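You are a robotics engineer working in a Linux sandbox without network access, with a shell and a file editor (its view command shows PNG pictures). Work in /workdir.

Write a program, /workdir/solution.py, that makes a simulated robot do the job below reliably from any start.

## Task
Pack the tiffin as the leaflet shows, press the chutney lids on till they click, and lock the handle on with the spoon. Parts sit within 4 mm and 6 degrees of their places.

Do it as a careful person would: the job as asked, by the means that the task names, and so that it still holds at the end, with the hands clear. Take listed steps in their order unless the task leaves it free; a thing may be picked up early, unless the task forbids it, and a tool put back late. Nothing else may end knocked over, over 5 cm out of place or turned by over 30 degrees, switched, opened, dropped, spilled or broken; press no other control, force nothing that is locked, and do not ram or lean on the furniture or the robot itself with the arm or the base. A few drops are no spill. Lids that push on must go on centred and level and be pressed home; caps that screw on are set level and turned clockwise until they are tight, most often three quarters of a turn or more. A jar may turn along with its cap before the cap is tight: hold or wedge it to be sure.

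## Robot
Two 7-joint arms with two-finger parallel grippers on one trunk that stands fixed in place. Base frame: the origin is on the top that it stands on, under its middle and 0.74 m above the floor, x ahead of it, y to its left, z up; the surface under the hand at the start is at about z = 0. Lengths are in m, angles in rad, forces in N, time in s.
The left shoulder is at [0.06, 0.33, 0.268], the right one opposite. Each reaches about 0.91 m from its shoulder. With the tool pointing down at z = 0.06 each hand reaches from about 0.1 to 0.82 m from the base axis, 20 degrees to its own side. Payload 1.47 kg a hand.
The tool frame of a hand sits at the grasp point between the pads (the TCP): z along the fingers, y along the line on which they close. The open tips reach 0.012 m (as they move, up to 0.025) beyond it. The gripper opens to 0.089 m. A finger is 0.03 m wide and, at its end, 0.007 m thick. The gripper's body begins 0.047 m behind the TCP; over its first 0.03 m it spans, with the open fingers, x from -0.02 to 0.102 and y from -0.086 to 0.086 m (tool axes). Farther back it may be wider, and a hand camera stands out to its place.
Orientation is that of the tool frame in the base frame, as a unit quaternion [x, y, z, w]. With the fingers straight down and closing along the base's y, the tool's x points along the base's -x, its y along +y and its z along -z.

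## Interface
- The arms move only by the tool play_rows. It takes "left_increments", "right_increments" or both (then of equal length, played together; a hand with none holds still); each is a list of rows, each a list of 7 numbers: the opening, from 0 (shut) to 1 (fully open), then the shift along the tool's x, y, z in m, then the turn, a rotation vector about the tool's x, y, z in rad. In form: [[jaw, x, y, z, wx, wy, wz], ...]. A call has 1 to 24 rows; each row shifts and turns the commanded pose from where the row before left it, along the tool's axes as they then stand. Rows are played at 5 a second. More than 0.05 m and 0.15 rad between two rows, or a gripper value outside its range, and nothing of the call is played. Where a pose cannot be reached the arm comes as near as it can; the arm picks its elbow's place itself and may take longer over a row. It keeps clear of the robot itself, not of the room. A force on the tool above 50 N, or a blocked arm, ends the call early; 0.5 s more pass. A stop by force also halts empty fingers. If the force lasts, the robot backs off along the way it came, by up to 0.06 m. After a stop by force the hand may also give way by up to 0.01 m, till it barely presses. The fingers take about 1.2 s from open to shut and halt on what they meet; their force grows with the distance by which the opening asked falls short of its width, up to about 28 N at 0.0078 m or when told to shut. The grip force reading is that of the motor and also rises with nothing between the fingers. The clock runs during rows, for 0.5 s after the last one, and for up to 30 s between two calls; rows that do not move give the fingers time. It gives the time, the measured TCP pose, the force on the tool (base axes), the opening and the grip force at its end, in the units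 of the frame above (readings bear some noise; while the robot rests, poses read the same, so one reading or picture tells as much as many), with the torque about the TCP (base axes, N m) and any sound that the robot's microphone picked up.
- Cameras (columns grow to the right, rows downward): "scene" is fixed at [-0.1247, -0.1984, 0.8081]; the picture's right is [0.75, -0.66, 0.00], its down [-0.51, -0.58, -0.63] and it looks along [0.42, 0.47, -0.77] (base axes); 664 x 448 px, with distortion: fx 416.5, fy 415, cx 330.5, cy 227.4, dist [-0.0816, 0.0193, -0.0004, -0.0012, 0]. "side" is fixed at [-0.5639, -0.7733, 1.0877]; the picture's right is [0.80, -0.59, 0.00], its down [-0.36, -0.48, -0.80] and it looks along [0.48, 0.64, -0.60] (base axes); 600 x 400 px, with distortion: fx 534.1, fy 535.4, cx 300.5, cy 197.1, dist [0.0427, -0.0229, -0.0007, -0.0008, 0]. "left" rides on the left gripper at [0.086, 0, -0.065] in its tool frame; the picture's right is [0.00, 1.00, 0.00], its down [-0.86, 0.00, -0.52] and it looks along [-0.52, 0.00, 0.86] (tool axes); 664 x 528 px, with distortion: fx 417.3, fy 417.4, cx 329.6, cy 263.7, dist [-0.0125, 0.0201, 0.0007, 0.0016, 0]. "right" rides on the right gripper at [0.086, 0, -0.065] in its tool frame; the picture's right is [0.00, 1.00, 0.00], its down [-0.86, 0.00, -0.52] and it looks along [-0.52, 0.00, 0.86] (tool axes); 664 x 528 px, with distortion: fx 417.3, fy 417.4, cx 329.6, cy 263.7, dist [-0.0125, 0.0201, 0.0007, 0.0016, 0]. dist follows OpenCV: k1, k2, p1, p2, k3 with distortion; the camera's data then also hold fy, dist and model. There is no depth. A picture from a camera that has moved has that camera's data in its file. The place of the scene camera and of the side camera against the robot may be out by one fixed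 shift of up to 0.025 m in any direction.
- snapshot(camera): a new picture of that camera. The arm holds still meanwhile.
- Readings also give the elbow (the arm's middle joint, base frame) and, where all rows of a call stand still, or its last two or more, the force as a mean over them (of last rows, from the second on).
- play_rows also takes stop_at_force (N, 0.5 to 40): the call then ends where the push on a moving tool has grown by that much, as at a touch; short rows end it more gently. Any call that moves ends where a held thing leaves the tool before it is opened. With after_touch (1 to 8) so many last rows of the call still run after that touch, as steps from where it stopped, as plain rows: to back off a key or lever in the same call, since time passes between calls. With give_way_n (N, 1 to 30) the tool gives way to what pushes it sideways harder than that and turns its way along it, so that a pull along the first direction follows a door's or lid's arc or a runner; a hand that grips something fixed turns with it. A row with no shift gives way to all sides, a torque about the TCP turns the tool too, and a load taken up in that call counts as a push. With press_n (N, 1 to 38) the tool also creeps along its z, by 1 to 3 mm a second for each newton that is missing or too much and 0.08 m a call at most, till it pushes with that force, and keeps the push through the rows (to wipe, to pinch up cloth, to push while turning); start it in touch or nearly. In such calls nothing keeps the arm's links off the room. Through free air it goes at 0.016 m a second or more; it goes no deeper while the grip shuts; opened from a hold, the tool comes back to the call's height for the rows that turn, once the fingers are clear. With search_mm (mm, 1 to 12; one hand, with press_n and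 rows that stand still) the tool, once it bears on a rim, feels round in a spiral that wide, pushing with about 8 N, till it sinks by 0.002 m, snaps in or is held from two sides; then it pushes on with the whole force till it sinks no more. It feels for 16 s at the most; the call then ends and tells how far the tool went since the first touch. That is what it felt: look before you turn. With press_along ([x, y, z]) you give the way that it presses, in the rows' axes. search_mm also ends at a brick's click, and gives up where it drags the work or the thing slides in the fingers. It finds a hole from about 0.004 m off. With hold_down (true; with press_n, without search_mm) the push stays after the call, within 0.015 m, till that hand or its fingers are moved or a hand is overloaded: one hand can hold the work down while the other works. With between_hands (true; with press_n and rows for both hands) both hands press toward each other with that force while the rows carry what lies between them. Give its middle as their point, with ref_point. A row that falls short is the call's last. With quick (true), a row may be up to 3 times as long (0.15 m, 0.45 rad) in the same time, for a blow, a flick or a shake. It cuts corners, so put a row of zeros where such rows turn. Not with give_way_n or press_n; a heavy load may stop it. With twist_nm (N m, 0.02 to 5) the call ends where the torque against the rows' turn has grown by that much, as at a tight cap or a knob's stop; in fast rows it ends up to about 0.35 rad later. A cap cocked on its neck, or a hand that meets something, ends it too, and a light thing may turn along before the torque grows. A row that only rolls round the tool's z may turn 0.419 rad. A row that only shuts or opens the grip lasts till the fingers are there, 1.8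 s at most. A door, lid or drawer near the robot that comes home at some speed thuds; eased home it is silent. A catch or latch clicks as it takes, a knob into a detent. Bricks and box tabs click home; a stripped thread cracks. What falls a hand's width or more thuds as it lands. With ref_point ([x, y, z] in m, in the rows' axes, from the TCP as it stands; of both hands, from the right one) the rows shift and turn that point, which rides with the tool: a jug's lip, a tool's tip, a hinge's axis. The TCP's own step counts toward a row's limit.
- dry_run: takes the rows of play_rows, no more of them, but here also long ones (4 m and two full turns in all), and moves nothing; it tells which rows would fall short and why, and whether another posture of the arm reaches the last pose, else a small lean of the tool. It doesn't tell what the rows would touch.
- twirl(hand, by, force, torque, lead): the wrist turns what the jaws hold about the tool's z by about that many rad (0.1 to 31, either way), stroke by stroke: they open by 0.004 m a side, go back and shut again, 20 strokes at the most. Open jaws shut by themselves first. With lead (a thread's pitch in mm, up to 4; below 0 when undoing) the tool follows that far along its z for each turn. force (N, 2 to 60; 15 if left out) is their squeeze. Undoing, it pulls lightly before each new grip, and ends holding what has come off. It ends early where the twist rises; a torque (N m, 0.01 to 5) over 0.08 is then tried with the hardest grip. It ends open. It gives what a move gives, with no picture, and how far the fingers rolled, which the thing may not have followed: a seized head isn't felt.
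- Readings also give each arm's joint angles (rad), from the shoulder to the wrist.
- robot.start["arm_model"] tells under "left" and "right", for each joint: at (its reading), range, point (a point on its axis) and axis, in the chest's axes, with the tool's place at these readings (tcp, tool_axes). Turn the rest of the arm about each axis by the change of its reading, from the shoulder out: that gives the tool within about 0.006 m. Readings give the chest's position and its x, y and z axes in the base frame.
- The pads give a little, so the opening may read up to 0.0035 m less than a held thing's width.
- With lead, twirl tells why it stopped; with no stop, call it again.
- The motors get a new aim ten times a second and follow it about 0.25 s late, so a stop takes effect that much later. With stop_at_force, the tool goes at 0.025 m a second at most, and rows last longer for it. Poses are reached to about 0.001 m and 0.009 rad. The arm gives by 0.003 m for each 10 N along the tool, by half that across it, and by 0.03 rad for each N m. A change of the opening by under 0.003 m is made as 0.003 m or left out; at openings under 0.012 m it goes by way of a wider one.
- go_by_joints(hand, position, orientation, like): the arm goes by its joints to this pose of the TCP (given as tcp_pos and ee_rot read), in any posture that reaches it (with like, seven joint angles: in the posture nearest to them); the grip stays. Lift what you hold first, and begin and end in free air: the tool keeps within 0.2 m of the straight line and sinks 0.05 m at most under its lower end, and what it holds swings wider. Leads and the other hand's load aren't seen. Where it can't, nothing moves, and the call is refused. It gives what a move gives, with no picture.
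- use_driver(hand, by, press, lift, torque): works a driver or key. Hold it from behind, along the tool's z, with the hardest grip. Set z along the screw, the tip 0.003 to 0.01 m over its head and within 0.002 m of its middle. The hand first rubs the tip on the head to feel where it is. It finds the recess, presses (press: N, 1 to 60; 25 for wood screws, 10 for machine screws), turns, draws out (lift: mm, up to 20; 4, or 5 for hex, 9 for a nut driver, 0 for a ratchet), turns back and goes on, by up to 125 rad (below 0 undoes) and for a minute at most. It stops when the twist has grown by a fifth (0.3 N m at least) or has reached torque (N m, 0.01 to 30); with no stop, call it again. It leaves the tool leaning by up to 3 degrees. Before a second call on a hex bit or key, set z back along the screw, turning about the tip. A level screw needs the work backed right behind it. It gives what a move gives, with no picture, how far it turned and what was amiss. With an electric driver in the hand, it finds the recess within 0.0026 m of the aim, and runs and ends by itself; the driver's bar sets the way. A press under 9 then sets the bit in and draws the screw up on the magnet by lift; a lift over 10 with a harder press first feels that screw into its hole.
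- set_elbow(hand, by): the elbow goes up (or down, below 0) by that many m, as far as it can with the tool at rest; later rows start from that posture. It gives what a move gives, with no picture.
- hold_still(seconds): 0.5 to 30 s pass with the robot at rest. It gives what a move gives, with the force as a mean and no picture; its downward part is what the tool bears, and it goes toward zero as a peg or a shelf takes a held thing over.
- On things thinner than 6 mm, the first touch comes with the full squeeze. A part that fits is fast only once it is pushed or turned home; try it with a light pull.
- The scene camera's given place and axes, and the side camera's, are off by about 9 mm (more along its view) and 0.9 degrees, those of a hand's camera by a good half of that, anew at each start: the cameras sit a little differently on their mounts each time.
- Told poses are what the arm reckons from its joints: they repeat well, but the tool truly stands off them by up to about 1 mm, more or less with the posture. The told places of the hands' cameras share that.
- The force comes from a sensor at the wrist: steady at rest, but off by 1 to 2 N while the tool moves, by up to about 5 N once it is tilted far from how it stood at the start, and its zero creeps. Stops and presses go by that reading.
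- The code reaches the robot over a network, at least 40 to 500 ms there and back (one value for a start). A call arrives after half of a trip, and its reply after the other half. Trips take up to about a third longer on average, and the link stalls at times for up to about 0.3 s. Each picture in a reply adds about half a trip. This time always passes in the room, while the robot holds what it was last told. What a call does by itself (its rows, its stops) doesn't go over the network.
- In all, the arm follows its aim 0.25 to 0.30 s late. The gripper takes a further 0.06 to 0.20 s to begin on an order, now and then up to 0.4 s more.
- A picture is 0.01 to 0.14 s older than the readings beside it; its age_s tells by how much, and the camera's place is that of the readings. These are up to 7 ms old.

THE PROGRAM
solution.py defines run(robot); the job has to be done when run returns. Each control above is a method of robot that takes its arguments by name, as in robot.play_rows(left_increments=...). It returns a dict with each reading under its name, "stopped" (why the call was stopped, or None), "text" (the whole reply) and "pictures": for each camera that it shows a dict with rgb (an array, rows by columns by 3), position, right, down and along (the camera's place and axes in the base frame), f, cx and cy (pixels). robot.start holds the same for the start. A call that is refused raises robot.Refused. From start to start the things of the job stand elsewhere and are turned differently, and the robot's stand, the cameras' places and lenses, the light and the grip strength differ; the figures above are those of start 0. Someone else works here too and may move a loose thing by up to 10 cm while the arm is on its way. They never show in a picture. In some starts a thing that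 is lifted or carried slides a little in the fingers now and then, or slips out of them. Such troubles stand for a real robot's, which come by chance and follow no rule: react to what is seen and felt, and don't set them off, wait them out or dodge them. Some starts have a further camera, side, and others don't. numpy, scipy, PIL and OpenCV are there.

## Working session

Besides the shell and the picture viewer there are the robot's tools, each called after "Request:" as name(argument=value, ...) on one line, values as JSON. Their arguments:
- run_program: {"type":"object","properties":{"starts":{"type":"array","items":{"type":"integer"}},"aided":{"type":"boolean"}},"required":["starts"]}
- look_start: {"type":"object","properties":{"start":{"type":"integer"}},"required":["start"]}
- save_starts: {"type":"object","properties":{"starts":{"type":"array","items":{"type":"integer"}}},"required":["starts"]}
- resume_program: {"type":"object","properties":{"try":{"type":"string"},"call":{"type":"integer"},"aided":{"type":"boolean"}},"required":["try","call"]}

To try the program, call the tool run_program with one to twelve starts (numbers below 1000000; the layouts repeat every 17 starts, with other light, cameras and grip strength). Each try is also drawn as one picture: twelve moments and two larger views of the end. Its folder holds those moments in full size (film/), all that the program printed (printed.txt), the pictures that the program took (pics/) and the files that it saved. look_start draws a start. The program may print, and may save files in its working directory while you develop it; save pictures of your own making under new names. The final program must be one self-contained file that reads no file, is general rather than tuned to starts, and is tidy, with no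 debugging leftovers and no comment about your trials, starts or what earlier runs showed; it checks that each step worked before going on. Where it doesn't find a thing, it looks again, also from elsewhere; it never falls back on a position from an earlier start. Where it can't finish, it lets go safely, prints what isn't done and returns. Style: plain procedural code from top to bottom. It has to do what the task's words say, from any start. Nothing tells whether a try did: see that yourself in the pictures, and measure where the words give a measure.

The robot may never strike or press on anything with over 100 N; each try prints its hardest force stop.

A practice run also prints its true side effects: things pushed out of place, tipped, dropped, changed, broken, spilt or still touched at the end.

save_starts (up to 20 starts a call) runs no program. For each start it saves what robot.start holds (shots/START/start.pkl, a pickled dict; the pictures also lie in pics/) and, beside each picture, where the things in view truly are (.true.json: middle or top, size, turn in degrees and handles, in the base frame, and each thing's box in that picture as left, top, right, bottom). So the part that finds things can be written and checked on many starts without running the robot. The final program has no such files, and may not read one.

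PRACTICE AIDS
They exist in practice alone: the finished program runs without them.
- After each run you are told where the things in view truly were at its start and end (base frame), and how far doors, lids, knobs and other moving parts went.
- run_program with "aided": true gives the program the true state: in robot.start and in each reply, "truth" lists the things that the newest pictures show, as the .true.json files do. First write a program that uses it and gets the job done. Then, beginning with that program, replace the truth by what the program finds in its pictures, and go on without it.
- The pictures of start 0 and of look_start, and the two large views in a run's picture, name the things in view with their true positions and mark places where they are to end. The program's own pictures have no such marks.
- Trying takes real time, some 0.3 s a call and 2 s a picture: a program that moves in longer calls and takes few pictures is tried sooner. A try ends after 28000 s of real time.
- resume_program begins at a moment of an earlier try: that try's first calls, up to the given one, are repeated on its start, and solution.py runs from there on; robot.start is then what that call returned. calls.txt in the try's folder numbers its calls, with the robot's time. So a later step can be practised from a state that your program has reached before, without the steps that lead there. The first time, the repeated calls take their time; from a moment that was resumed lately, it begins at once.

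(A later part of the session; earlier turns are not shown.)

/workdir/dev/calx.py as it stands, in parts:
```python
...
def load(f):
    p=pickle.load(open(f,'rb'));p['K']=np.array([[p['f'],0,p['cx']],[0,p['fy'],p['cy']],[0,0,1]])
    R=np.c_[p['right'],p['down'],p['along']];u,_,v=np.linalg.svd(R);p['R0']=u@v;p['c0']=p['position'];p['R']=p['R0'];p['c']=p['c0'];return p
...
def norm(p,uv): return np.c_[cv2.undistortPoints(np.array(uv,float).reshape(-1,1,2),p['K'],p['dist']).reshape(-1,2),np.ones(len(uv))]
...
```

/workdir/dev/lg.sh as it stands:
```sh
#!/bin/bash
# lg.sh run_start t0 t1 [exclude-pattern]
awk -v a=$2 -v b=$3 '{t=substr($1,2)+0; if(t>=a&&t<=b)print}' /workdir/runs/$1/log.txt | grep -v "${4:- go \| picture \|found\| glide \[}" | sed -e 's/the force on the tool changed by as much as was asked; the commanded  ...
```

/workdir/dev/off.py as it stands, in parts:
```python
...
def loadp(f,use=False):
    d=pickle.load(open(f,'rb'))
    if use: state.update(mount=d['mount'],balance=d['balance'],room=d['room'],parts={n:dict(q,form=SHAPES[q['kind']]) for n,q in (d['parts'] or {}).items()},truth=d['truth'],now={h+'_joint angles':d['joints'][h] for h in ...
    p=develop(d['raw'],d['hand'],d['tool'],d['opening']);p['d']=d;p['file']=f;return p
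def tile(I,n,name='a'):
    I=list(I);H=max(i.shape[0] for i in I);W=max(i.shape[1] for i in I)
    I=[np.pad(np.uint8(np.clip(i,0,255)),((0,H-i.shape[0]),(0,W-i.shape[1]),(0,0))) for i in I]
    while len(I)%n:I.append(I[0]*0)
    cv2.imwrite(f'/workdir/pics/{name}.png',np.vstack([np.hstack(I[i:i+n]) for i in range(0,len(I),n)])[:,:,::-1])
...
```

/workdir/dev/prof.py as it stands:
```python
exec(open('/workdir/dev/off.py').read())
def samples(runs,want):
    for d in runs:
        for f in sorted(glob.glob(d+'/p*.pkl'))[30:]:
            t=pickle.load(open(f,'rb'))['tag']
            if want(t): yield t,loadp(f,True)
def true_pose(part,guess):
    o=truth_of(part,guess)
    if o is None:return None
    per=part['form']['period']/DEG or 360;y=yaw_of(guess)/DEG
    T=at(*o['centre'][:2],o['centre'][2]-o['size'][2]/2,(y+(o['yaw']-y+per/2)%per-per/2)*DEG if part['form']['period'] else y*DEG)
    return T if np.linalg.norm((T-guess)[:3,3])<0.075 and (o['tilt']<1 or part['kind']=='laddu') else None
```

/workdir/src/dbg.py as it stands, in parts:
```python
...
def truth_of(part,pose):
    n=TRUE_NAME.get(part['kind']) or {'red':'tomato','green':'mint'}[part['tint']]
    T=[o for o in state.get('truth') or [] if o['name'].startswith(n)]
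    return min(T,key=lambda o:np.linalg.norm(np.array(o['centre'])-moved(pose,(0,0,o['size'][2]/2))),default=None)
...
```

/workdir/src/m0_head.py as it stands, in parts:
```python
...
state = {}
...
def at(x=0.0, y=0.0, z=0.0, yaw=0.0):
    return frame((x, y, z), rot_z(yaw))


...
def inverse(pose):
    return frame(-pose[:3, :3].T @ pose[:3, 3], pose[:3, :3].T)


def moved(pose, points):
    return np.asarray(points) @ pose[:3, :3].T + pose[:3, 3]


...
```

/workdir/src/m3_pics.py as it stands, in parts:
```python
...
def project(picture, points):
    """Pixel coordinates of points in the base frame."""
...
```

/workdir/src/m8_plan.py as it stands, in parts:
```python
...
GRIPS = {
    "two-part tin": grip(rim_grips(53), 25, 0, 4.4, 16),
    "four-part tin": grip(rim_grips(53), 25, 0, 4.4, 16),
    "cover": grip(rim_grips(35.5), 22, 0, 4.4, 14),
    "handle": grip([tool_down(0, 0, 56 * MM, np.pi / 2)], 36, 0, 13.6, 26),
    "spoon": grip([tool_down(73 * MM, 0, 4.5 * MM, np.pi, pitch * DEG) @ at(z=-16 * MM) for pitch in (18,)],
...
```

View /workdir/pics/a.png

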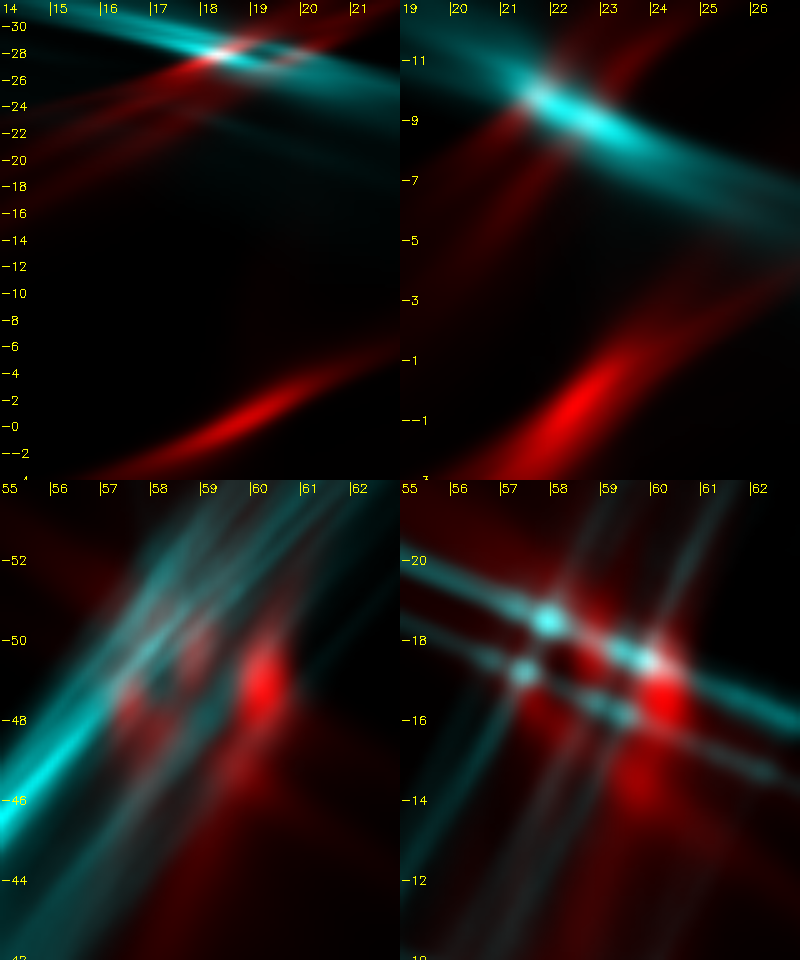

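```bash
cd /workdir && dev/lg.sh 014_start26 854 1072 | grep -v "carrier\|upper tin\|plan" ; dev/lg.sh 014_start23 1102 1200| tail -5; dev/lg.sh 014_start30 1024 1200 | tail -5;  dev/lg.sh 014_start17 546 1200 | tail -12; dev/lg.sh 014_start26 655 790 | grep "press\|lowered\|snap"
```

```text
[864.1] track first laddu 0.79 moved [-0.7 1.2 -0. 0. 0. -0. ] true [-0.1 -2. -0.2] yaw 0.0 tilt 0/0.0
[871.9] grip first laddu 0.0324 10.2 [0.7 1.2 0.4]
[882.3] hold first laddu 0.54 off grip [ 2. 1.2 -1.2 0. 0. 0. ] true [-1.9 0.1 0.7] yaw 0.0 tilt 2/0.0 0.0324
[887.9] hold first laddu 0.62 off grip [ 2.7 1. -1.9 -0. 0. 0. ] true [-2. -0.2 1.2] yaw 0.0 tilt 2/0.0 0.0324
[893.8] lowered first laddu 0 -0.4 [0.3 1.2 0.2]
[909.2] track first laddu 0.81 moved [-4.6 -1.5 0.5 0. -0. -0. ] true [-1.3 0.8 -0. ] yaw 0.0 tilt 8/0.0
[909.2] first laddu left [] seen [-4.6 -1.5 0.5 -0. ] true [-3.5 -1.2 -2. ] yaw 0.0 tilt 8/0.0
[917.5] track second laddu 0.89 moved [-11.3 -1.2 0. 0. -0. 0. ] true [ 1.3 -1.6 -1.1] yaw 0.0 tilt 35/0.0
[925.5] grip second laddu 0.0316 8.7 [0.8 0.8 0.8]
[933.8] hold second laddu 0.79 off grip [-0.2 0.6 -1.3 0. 0. -0. ] true [ 2.1 -1.6 -0.2] yaw 0.0 tilt 32/0.0 0.0316
[939.5] hold second laddu 0.86 off grip [-0.2 0.3 -1.7 0. 0. 0. ] true [ 2.8 -0.7 -0.8] yaw 0.0 tilt 32/0.0 0.0316
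[945.5] lowered second laddu 0 0.1 [0.2 0.6 1.1]
[961.7] track first laddu 0.78 moved [-0. 0.1 -0. -0. 0. 0. ] true [-1.4 0.7 0.1] yaw 0.0 tilt 8/0.0
[961.7] track second laddu 0.68 moved [-2.1 0. -1.5 0. 0. -0. ] true [-1.1 0.3 1.1] yaw 0.0 tilt 35/0.0
[961.7] second laddu left [] seen [-2.1 0. -1.5 -0. ] true [-0.6 -0.5 -3. ] yaw 0.0 tilt 35/0.0
[970.8] track third laddu 0.82 moved [-0.1 0.8 -0. -0. 0. -0. ] true [-0.8 0.2 -0.3] yaw 0.0 tilt 0/0.0
[978.6] grip third laddu 0.032 8.7 [ 0.5 0.7 -0.1]
[989.3] hold third laddu 0.49 off grip [-1.5 0.4 -0.5 -0. 0. 0. ] true [ 1.6 -0.6 1. ] yaw 0.0 tilt 2/0.0 0.032
[995.0] hold third laddu 0.49 off grip [ 1. -0.2 -0.7 -0. 0. 0. ] true [-0.5 -0.3 1.3] yaw 0.0 tilt 2/0.0 0.032
[1000.9] said play_rows stopped in row 16 (left hand): FORCE
[1000.9] glide stop [-0.4 -0.2 0.3] [0.8 0.8 0.7]
[1000.9] lowered third laddu 0 0.3 [0.8 0.8 0.7]
[1017.0] track first laddu 0.77 moved [-0.1 -0.1 0.1 -0. 0. -0. ] true [-1.5 0.9 0.1] yaw 0.0 tilt 8/0.0
[1017.0] track second laddu 0.69 moved [ 0.1 -0.3 -0.4 0. 0. -0. ] true [-1.4 0.6 1.5] yaw 0.0 tilt 35/0.0
[1017.0] track third laddu 0.68 moved [ 3.5 4.8 -0.7 -0. 0. -0. ] true [-1.3 0.2 0.4] yaw 0.0 tilt 35/0.0
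[1017.0] third laddu left [] seen [ 3.5 4.8 -0.7 -0. ] true [ 4.8 4.3 -3. ] yaw 0.0 tilt 35/0.0
[1027.0] track fourth laddu 0.86 moved [-0. -1. -0. -0. 0. -0.] true [ 1.5 0.7 -0.3] yaw 0.0 tilt 0/0.0
[1034.9] grip fourth laddu 0.0316 6.1 [0.8 0.5 0.5]
[1043.0] hold fourth laddu 0.66 off grip [ 1.1 0.1 -1.5 -0. -0. 0. ] true [ 0.1 -0.1 1. ] yaw 0.0 tilt 1/0.0 0.0316
[1048.6] hold fourth laddu 0.67 off grip [ 1.1 0. -1.6 -0. -0. 0. ] true [ 0.1 -0.2 1.2] yaw 0.0 tilt 1/0.0 0.0316
[1054.7] said play_rows stopped in row 17 (left hand): FORCE
[1054.7] glide stop [0.2 0.2 0.4] [0.6 0.8 0.6]
[1054.7] lowered fourth laddu 0 0.4 [0.6 0.8 0.6]
[1071.1] track first laddu 0.75 moved [-0. 1.5 -0. -0. -0. -0. ] true [-1.4 1.4 0.2] yaw 0.0 tilt 9/0.0
[1071.1] track second laddu 0.68 moved [-0.1 -0.1 -0.1 -0. 0. -0. ] true [-1.3 1.6 1.7] yaw 0.0 tilt 35/0.0
[1071.1] track third laddu 0.67 moved [-0.1 0.1 -0.4 -0. -0. -0. ] true [-1.4 0.2 0.9] yaw 0.0 tilt 35/0.0
[1071.1] track fourth laddu 0.62 moved [10.3 2.5 -0.4 0. 0. -0. ] true [-1.5 -0.2 0.1] yaw 0.0 tilt 35/0.0
[1071.1] fourth laddu left [] seen [10.3 2.5 -0.4 0. ] true [11.6 0.6 -3. ] yaw 0.0 tilt 35/0.0
[1120.9] plan spoon 1.0 right [-1.1938 0.1621 1.0384 2.3828 0.2691 0.7102 1.3129] [ 0.6056 -0.8575 -0.3998 2.8409 0. 1.0186 1.8804] False
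[1131.3] track spoon 0.94 moved [-0.2 0.1 0. 0. 0. 0.6] true [ 0.3 -0.2 0.1] yaw 0.3 tilt 0/0.0
[1138.6] grip spoon 0.0268 26.2 [ 0.3 1.7 -0.1]
[1141.8] no route right [-1.147 0.154 0.993 2.382 0.286 0.712 1.302] [ 0.6056 -0.8575 -0.3998 2.8409 0. 1.0186 1.8804]
[1143.1] FAILED spoon [284.3 190.8 -81.2] yaw -6.7 tilt 0/0.0
[1024.0] plan spoon 0.7 left [ 1.2853 0.7554 -0.3137 1.3568 -0. 1.2869 -0.7541] [ 1.715 -0.8186 0.3706 2.7693 0. 1.3223 -1.0271] False
[1033.3] track spoon 0.91 moved [-0.5 0.3 -0. 0. -0. 1.3] true [-0.8 -0. -0.1] yaw 0.1 tilt 0/0.0
[1039.9] grip spoon 0.0276 23.0 [-0.5 0.1 0.9]
[1042.9] no route left [ 1.253 0.752 -0.269 1.351 -0.031 1.292 -0.737] [ 1.715 -0.8186 0.3706 2.7693 0. 1.3223 -1.0271]
[1044.7] FAILED spoon [-129. 277.9 -81.5] yaw 68.7 tilt 0/0.0
[555.5] plan green pot 3.1 left [ 1.9788 0.561 -0.7811 1.8564 -2.6537 -0.9259 2.5425] [-0.9022 -0.5926 0.4317 2.5244 -2.8859 -1.1779 2.5212] False
[557.8] no route left [ 1.08 -0.014 -0.391 2.162 -1.621 -0.187 0.428] [ 1.9788 0.561 -0.7811 1.8564 -2.6537 -0.9259 2.5425]
[557.8] plan green pot 3.1 left [ 1.9767 0.5561 -0.7831 1.8641 -2.6555 -0.9227 -2.1755] [-0.9022 -0.5926 0.4317 2.5244 -2.8859 -1.1779 2.5212] False
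[560.2] no route left [ 1.08 -0.014 -0.391 2.162 -1.621 -0.187 0.428] [ 1.9767 0.5561 -0.7831 1.8641 -2.6555 -0.9227 -2.1755]
[560.2] plan green pot 3.1 left [ 1.9866 0.5558 -0.7833 1.8645 -2.6556 -0.9225 1.2376] [-0.9022 -0.5926 0.4317 2.5244 -2.8859 -1.1779 2.5212] False
[562.5] no route left [ 1.08 -0.014 -0.391 2.162 -1.621 -0.187 0.428] [ 1.9866 0.5558 -0.7833 1.8645 -2.6556 -0.9225 1.2376]
[562.5] plan green pot 3.3 left [ 1.9775 0.5611 -0.7811 1.8564 -2.6537 -0.9259 2.803 ] [-0.9022 -0.5926 0.4317 2.5244 -2.8859 -1.1779 2.5212] False
[564.8] no route left [ 1.08 -0.014 -0.391 2.162 -1.621 -0.187 0.428] [ 1.9775 0.5611 -0.7811 1.8564 -2.6537 -0.9259 2.803 ]
[564.8] plan green pot 3.4 left [ 1.976 0.5576 -0.7825 1.8618 -2.655 -0.9237 -2.437 ] [-0.9022 -0.5926 0.4317 2.5244 -2.8859 -1.1779 2.5212] False
[567.1] no route left [ 1.08 -0.014 -0.391 2.162 -1.621 -0.187 0.428] [ 1.976 0.5576 -0.7825 1.8618 -2.655 -0.9237 -2.437 ]
[567.1] plan green pot 3.4 left [ 1.987 0.5493 -0.7861 1.8746 -2.658 -0.9183 -0.3376] [-0.9022 -0.5926 0.4317 2.5244 -2.8859 -1.1779 2.5212] False
[569.4] no route left [ 1.08 -0.014 -0.391 2.162 -1.621 -0.187 0.428] [ 1.987 0.5493 -0.7861 1.8746 -2.658 -0.9183 -0.3376]
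[668.9] lowered red lid 0 1.5 [0.1 0. 1. ]
[670.0] press [-0.3 -0.8 3.2] [ 0.1 0.4 -0.1]
[671.0] press [-0.7 -0.7 6.6] [ 0.3 0.5 -0.3]
[672.1] press [-0.4 -0.9 10. ] [ 0.4 0.6 -0.5]
[674.4] press [1.1 1.5 9.1] [ -0.4 -1.7 -10. ]
[675.5] press [ 0.3 -0.9 9.2] [ -0.5 -1.4 -12.5]
[677.7] press [-0.5 -1.6 7.3] [ -0.1 0.1 -15.3]
[678.8] press [-0.8 -2.1 8.9] [ 0.2 0.7 -16.3]
[679.9] press [-0.1 0.5 8.5] [ 0.3 0.7 -17.7]
[682.6] press [ 1.3 0.8 10.6] [ -0.1 -0.2 -20.3]
[749.9] lowered green lid 0 2.3 [ 0.4 -0.1 0.9]
[751.1] press [-0.2 -0.5 3.1] [ 0.3 0.5 -0.2]
[752.2] press [-0.6 -1.6 6.5] [ 0.2 0.8 -0.5]
[753.3] press [-0.2 0. 8.5] [ 0.2 0.8 -0.6]
[756.0] press [-0.3 0.6 11.7] [-0.4 -1.6 -7.1]
[757.1] press [-0.9 -0.5 11.4] [ -0.6 -1.5 -10.9]
[758.1] press [-0.8 -2.6 12.3] [ -0.5 -0.4 -13.4]
[759.3] press [-2.3 -4.3 16.2] [ -0.4 -0.3 -13.5]
[760.4] press [-2.7 -6.5 20.1] [ -0.2 -0.1 -13.7]
[761.5] press [-3.5 -5.7 23. ] [ 0.3 0.1 -13.8]
```

```bash
cd /workdir && dev/lg.sh 014_start17 540 556 "picture\|track" | cut -c1-330; grep -h refused runs/014*/log.txt | cut -c1-400; cat > /tmp/v.py <<'EOF'
import pickle,glob
for r in (17,23,26,30):
    last=None
    for f in sorted(glob.glob(f'/workdir/runs/014_start{r}/p*.pkl')):
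        d=pickle.load(open(f,'rb'));L=[o['tilt'] for o in d['truth'] or [] if o['name']=='laddu']
        if len(L)==4 and L!=last and not d['parts']['first laddu']['packed']:print(r,f[-7:-4],d['tag'],L);last=L
print([o for o in d['truth'] if o['name']=='laddu'][:1])
EOF
python3 /tmp/v.py; grep " picture " runs/014_start17/log.txt | awk '$3>34{printf "%s:%s ",$3,$1}'
```

```text
[544.4] go left [-0.44 -1.06 0.19 2.74 0.17 1.46 2.78] 0.03 None
[545.5] red pot left [] seen [-0. 2.7 0.2 0. ] true [ 0. 3.5 -1. ] yaw 0.0 tilt 0/0.0
[545.5] plan green pot 2.9 left [ 1.9857 0.5494 -0.7861 1.8745 -2.658 -0.9183 -0.6007] [-0.9022 -0.5926 0.4317 2.5244 -2.8859 -1.1779 2.5212] False
[550.9] go left [ 0.38 -0.54 -0.17 2.44 -0.77 0.63 1.64] 0.044 None
[553.1] go left [ 1.23 -0.01 -0.54 2.14 -1.71 -0.2 0.52] 0.151 None
[553.1] refused left [ 2.0822 0.5224 -0.917 1.8352 -2.6597 -1.0247 -0.6007] it found no way there; nothing moved
[553.1] no route left [ 1.084 -0.016 -0.391 2.161 -1.628 -0.187 0.429] [ 1.9857 0.5494 -0.7861 1.8745 -2.658 -0.9183 -0.6007]
[553.1] plan green pot 3.0 left [ 1.9777 0.5546 -0.7838 1.8664 -2.6561 -0.9217 -1.9138] [-0.9022 -0.5926 0.4317 2.5244 -2.8859 -1.1779 2.5212] False
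[555.5] no route left [ 1.08 -0.014 -0.391 2.162 -1.621 -0.187 0.428] [ 1.9777 0.5546 -0.7838 1.8664 -2.6561 -0.9217 -1.9138]
[555.5] plan green pot 3.1 left [ 1.9788 0.561 -0.7811 1.8564 -2.6537 -0.9259 2.5425] [-0.9022 -0.5926 0.4317 2.5244 -2.8859 -1.1779 2.5212] False
[277.1]    refused left [-0.2844 -0.5284  0.5178  2.4828 -2.8638 -1.1431 -0.0187] it found no way there; nothing moved
[553.1]    refused left [ 2.0822  0.5224 -0.917   1.8352 -2.6597 -1.0247 -0.6007] it found no way there; nothing moved
[74.4]    refused left [ 0.0107 -1.5388  0.2848  2.8431  0.701   1.7634 -1.8714] it found no way there; nothing moved
[76.0]    refused left [ 0.0107 -1.5388  0.2848  2.8431  0.701   1.7634 -1.8714] it found no way there; nothing moved
[77.3]    refused left [ 0.0107 -1.5388  0.2848  2.8431  0.701   1.7634 -1.8714] it found no way there; nothing moved
17 000  [0, 0, 0, 0]
17 037 hold first roll [35, 35, 35, 35]
23 000  [0, 0, 0, 0]
23 037 hold first roll [35, 35, 35, 35]
26 000  [0, 0, 0, 0]
26 037 hold first roll [0, 0, 0, 35]
26 079 hold first laddu [0, 0, 2, 35]
30 000  [0, 0, 0, 0]
30 042 hold second roll [35, 35, 35, 35]
[{'name': 'laddu', 'centre': [0.226, 0.143, 0.112], 'size': [0.033, 0.033, 0.031], 'yaw': -6.0, 'tilt': 35, 'foot_top_z': [0.087, 0.137]}]
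35:[270.6] 36:[294.8] 37:[319.4] 38:[328.6] 39:[347.3] 40:[353.3] 41:[366.5] 42:[382.8] 43:[392.0] 44:[415.1] 45:[421.0] 46:[431.6] 47:[448.2] 48:[481.7] 49:[487.4] 50:[496.5] 51:[512.8] 52:[519.5] 53:[539.9] 54:[545.5] 
```

```bash
cd /workdir && cat > /tmp/v.py <<'EOF'
exec(open('/workdir/dev/prof.py').read())
I=[]
for t,p in samples(['/workdir/runs/014_start%d'%r for r in (26,23)],lambda t:t[:4] in('pick','hold') and 'laddu' in t):
    if len(I)%2==0 and t[0]=='h':continue
    part=state['parts'][t[5:]]
    o=truth_of(part,part['pose'] if t[0]=='p' else at(*moved(p['tool'],(0,0,0.03))))
    c=np.array(o['centre']);u=project(p,c);s=417*0.023/np.linalg.norm(c-p['pose'][:3,3])
    im=cv2.warpAffine(p['raw'],np.array([[-s/140,0,u[0]+s],[0,-s/140,u[1]+s]]),(280,280),flags=cv2.WARP_INVERSE_MAP|cv2.INTER_CUBIC)
    cv2.putText(im,f"{t[:4]} {o['tilt']}",(3,14),0,0.5,(0,255,255));I.append(im)
tile(I,4)
EOF
python3 /tmp/v.py; head -5 runs/014_start26/calls.txt | cut -c1-200; python3 -c "
import pickle
for i in (75,76,77,78):
  d=pickle.load(open('runs/014_start26/p%03d.pkl'%i,'rb'));print(i,d['tag'],d['calls'])"; grep -n "snapshot" runs/014_start26/calls.txt | sed -n 76,79p
```

```text
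1 1.2 s go_by_joints
2 2.5 s hold_still
3 2.8 s snapshot
4 5.1 s go_by_joints
5 6.5 s hold_still
75 hold upper tin 406
76 inspect 415
77 inspect 418
78 pick first laddu 423
406:406 825.3 s snapshot
415:415 848.4 s snapshot
418:418 854.7 s snapshot
423:423 864.4 s snapshot
```

View /workdir/pics/a.png

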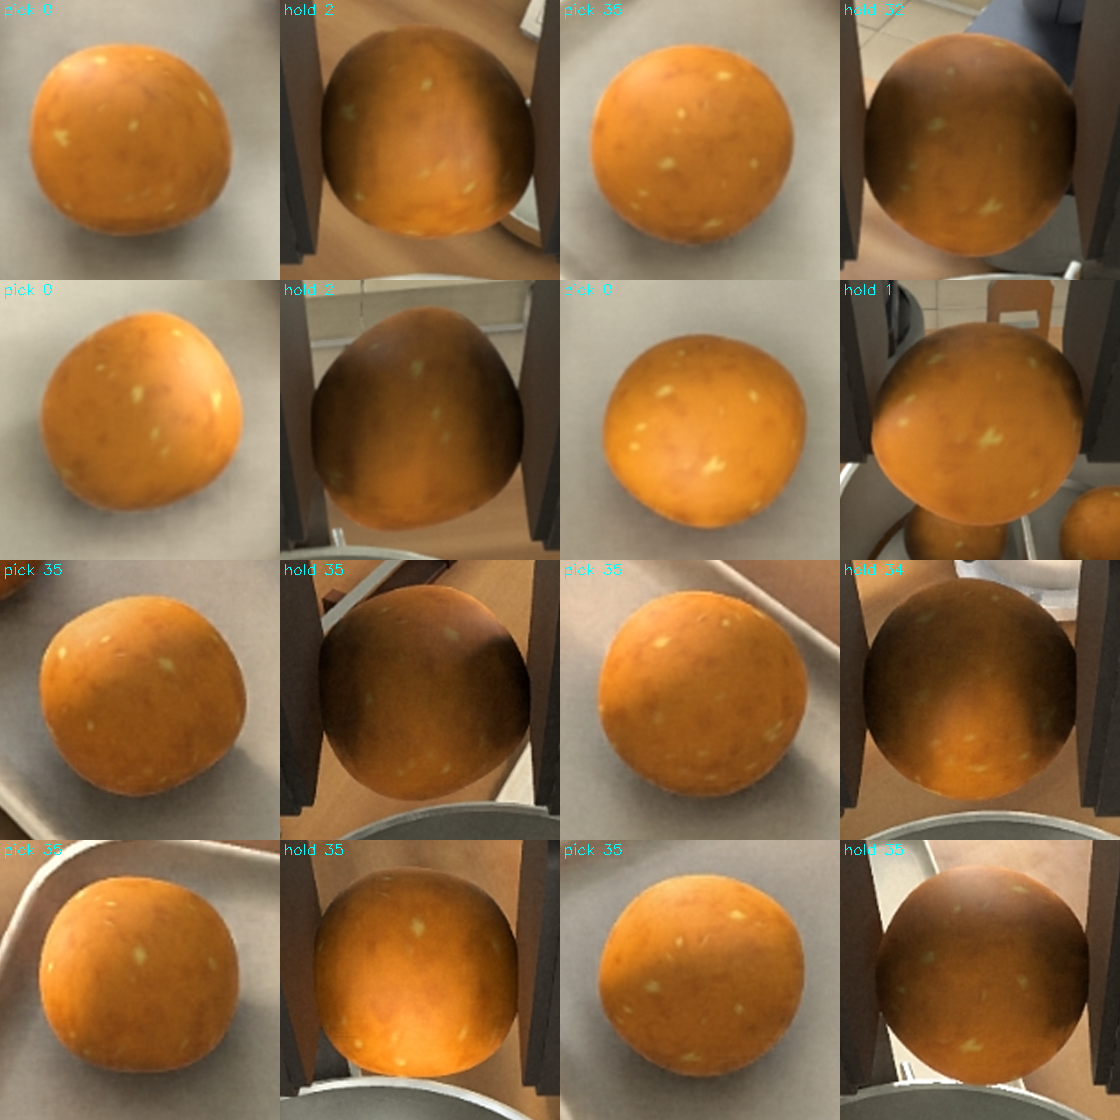

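```bash
cd /workdir && dev/lg.sh 014_start17 270 415 "picture\|track\|glide" | cut -c1-190; grep -n "joints allow" -r runs/00*/printed.txt | head -3 | cut -c1-400
```

```text
[270.6] lower tin left [] seen [ 0.2 -0.1 -0.1 -1.1] true [0. 0. 0.] yaw 0.0 tilt 0/0.0
[270.6] plan first roll 5.1 left [-0.2844 -0.5284 0.5178 2.4828 -2.8638 -1.1431 -0.0187] [-1.0984 -0.4615 0.6466 2.4075 -2.8404 -1.13 -2.2047] False
[275.1] go left [-0.41 -0.89 0.31 2.65 -0.83 0.59 1.83] 0.018 None
[277.1] go left [-0.35 -0.71 0.41 2.57 -1.85 -0.27 0.9 ] 0.065 None
[277.1] refused left [-0.2844 -0.5284 0.5178 2.4828 -2.8638 -1.1431 -0.0187] it found no way there; nothing moved
[277.1] no route left [-0.365 -0.719 0.421 2.583 -1.791 -0.288 0.84 ] [-0.2844 -0.5284 0.5178 2.4828 -2.8638 -1.1431 -0.0187]
[277.1] plan first roll 5.1 left [ 1.2778 -0.5284 -0.5178 2.4828 2.8638 -1.1431 0.8645] [ 0.7099 -0.4615 -0.6466 2.4075 2.8404 -1.13 -1.3215] False
[281.5] go left [ 0.19 -0.66 0.11 2.55 -0.24 -0.57 0.85] 0.012 None
[284.2] go left [ 0.73 -0.59 -0.21 2.52 1.31 -0.86 0.86] 0.034 None
[286.9] go left [ 1.28 -0.53 -0.52 2.48 2.86 -1.14 0.86] 0.051 None
[300.0] REBASE [-0.4 -0.2 -1.3]
[302.9] grip first roll 0.0247 2.7 [-0.5 0.3 0.7]
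[311.8] REBASE [ 0.3 -0.2 1.8]
[313.9] go left [ 1.27 -0.55 -0.5 2.42 2.87 -1.23 0.85] 0.015 None
[317.3] go left [ 0.71 -0.46 -0.65 2.41 2.84 -1.13 -1.32] 0.013 None
[319.4] hold first roll 0.71 off grip [-1.6 1.1 0.3 0. -8.6 1.8] true [-0.4 -0.1 -0.3] yaw -0.2 tilt 0/0.5 0.0247
[328.6] hold first roll 0.81 off grip [-1. 1. 1.2 0. -9. 0.2] true [-0.6 -0.9 0.4] yaw -0.2 tilt 0/0.5 0.0247
[333.6] lowered first roll 0 0.0 [-0.1 0.3 -0.6]
[346.0] go left [ 0.62 -0.54 -0.52 2.42 2.87 -1.21 -2.87] 0.046 None
[352.1] go left [ 0.64 -0.53 -0.53 2.41 2.87 -1.21 0.27] 0.025 None
[353.3] first roll left [] seen [-2. 0.8 -0.3 10.9] true [-2. 0. -0.5] yaw 1.0 tilt 0/0.0
[353.3] plan second roll 4.0 left [-0.6503 -0.2427 1.214 2.557 -2.7857 -0.7025 -2.8505] [-0.9218 -0.5667 0.4625 2.5196 -2.8764 -1.153 -2.2015] False
[358.4] go left [ 0.23 -0.44 0.04 2.46 0.97 -1.04 -0.76] 0.03 None
[361.4] go left [-0.21 -0.34 0.63 2.51 -0.91 -0.87 -1.8 ] 0.043 None
[364.4] go left [-0.65 -0.24 1.21 2.56 -2.79 -0.7 -2.85] 0.019 None
[374.3] grip second roll 0.0245 3.6 [-0.3 -0.1 0.2]
[379.0] go left [-0.26 -0.45 0.7 2.3 -2.84 -1.21 -2.86] 0.05 None
[380.7] go left [-0.92 -0.57 0.46 2.52 -2.88 -1.15 -2.2 ] 0.032 None
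[382.8] hold second roll 0.61 off grip [ 1.8 0.9 0.4 0. -2.3 0.4] true [-1.7 -1. 0.6] yaw -0.2 tilt 0/0.1 0.0245
[392.0] hold second roll 0.73 off grip [ 1.9 0.6 1. 0. -8.8 3.6] true [-2. -0.8 1.2] yaw -0.3 tilt 0/0.4 0.0245
[397.0] lowered second roll 0 0.9 [-0.2 0.1 -0.6]
[407.7] go left [-0.94 -0.59 0.45 2.46 -2.89 -1.24 -2.21] 0.061 None
[413.9] go left [-0.97 -0.54 0.52 2.42 -2.87 -1.21 2.53] 0.033 None
runs/002_start0/printed.txt:19:right joints allow a turn about the tool's z of: [6.283, -1.571]
runs/002_start0/printed.txt:21:chest axes: [[1.0, 0.0, 0.0], [0.0, 1.0, 0.0], [0.0, 0.0, 1.0]] dict_keys(['stopped', 'text', 'time_s', 'left_tcp_pos', 'left_ee_rot', 'left_ft_force', 'left_torque', 'left_grip_width', 'left_grasp_force', 'left_joint angles', 'left_elbow', 'right_tcp_pos', 'right_ee_rot', 'right_ft_force', 'right_torque', 'right_grip_width', 'right_grasp_force', 'right_joint angles'
runs/003_start3/printed.txt:91:left joints allow a turn about the tool's z of: [1.047, -5.934]
```

```bash
cd /workdir && cat > /tmp/v.py <<'EOF'
exec(open('/workdir/dev/prof.py').read())
f=sorted(glob.glob('/workdir/runs/014_start26/p*.pkl'))[-1]
p=loadp(f,True);print(f,p['d']['calls'])
T=p['tool']@inverse(GRIPS['spoon']['tools'][0])
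u=project(p,moved(T,np.array([[-0.094,0,0.0025]])))[0];print(u)
a=cv2.resize(p['raw'][528-132:,260:400][::-1,::-1],None,fx=4,fy=4,interpolation=cv2.INTER_CUBIC)
tile([p['raw'][::-1,::-1],a],2)
EOF
python3 /tmp/v.py
```

```text
/workdir/runs/014_start26/p109.pkl 608
[325.9803 504.247 ]
```

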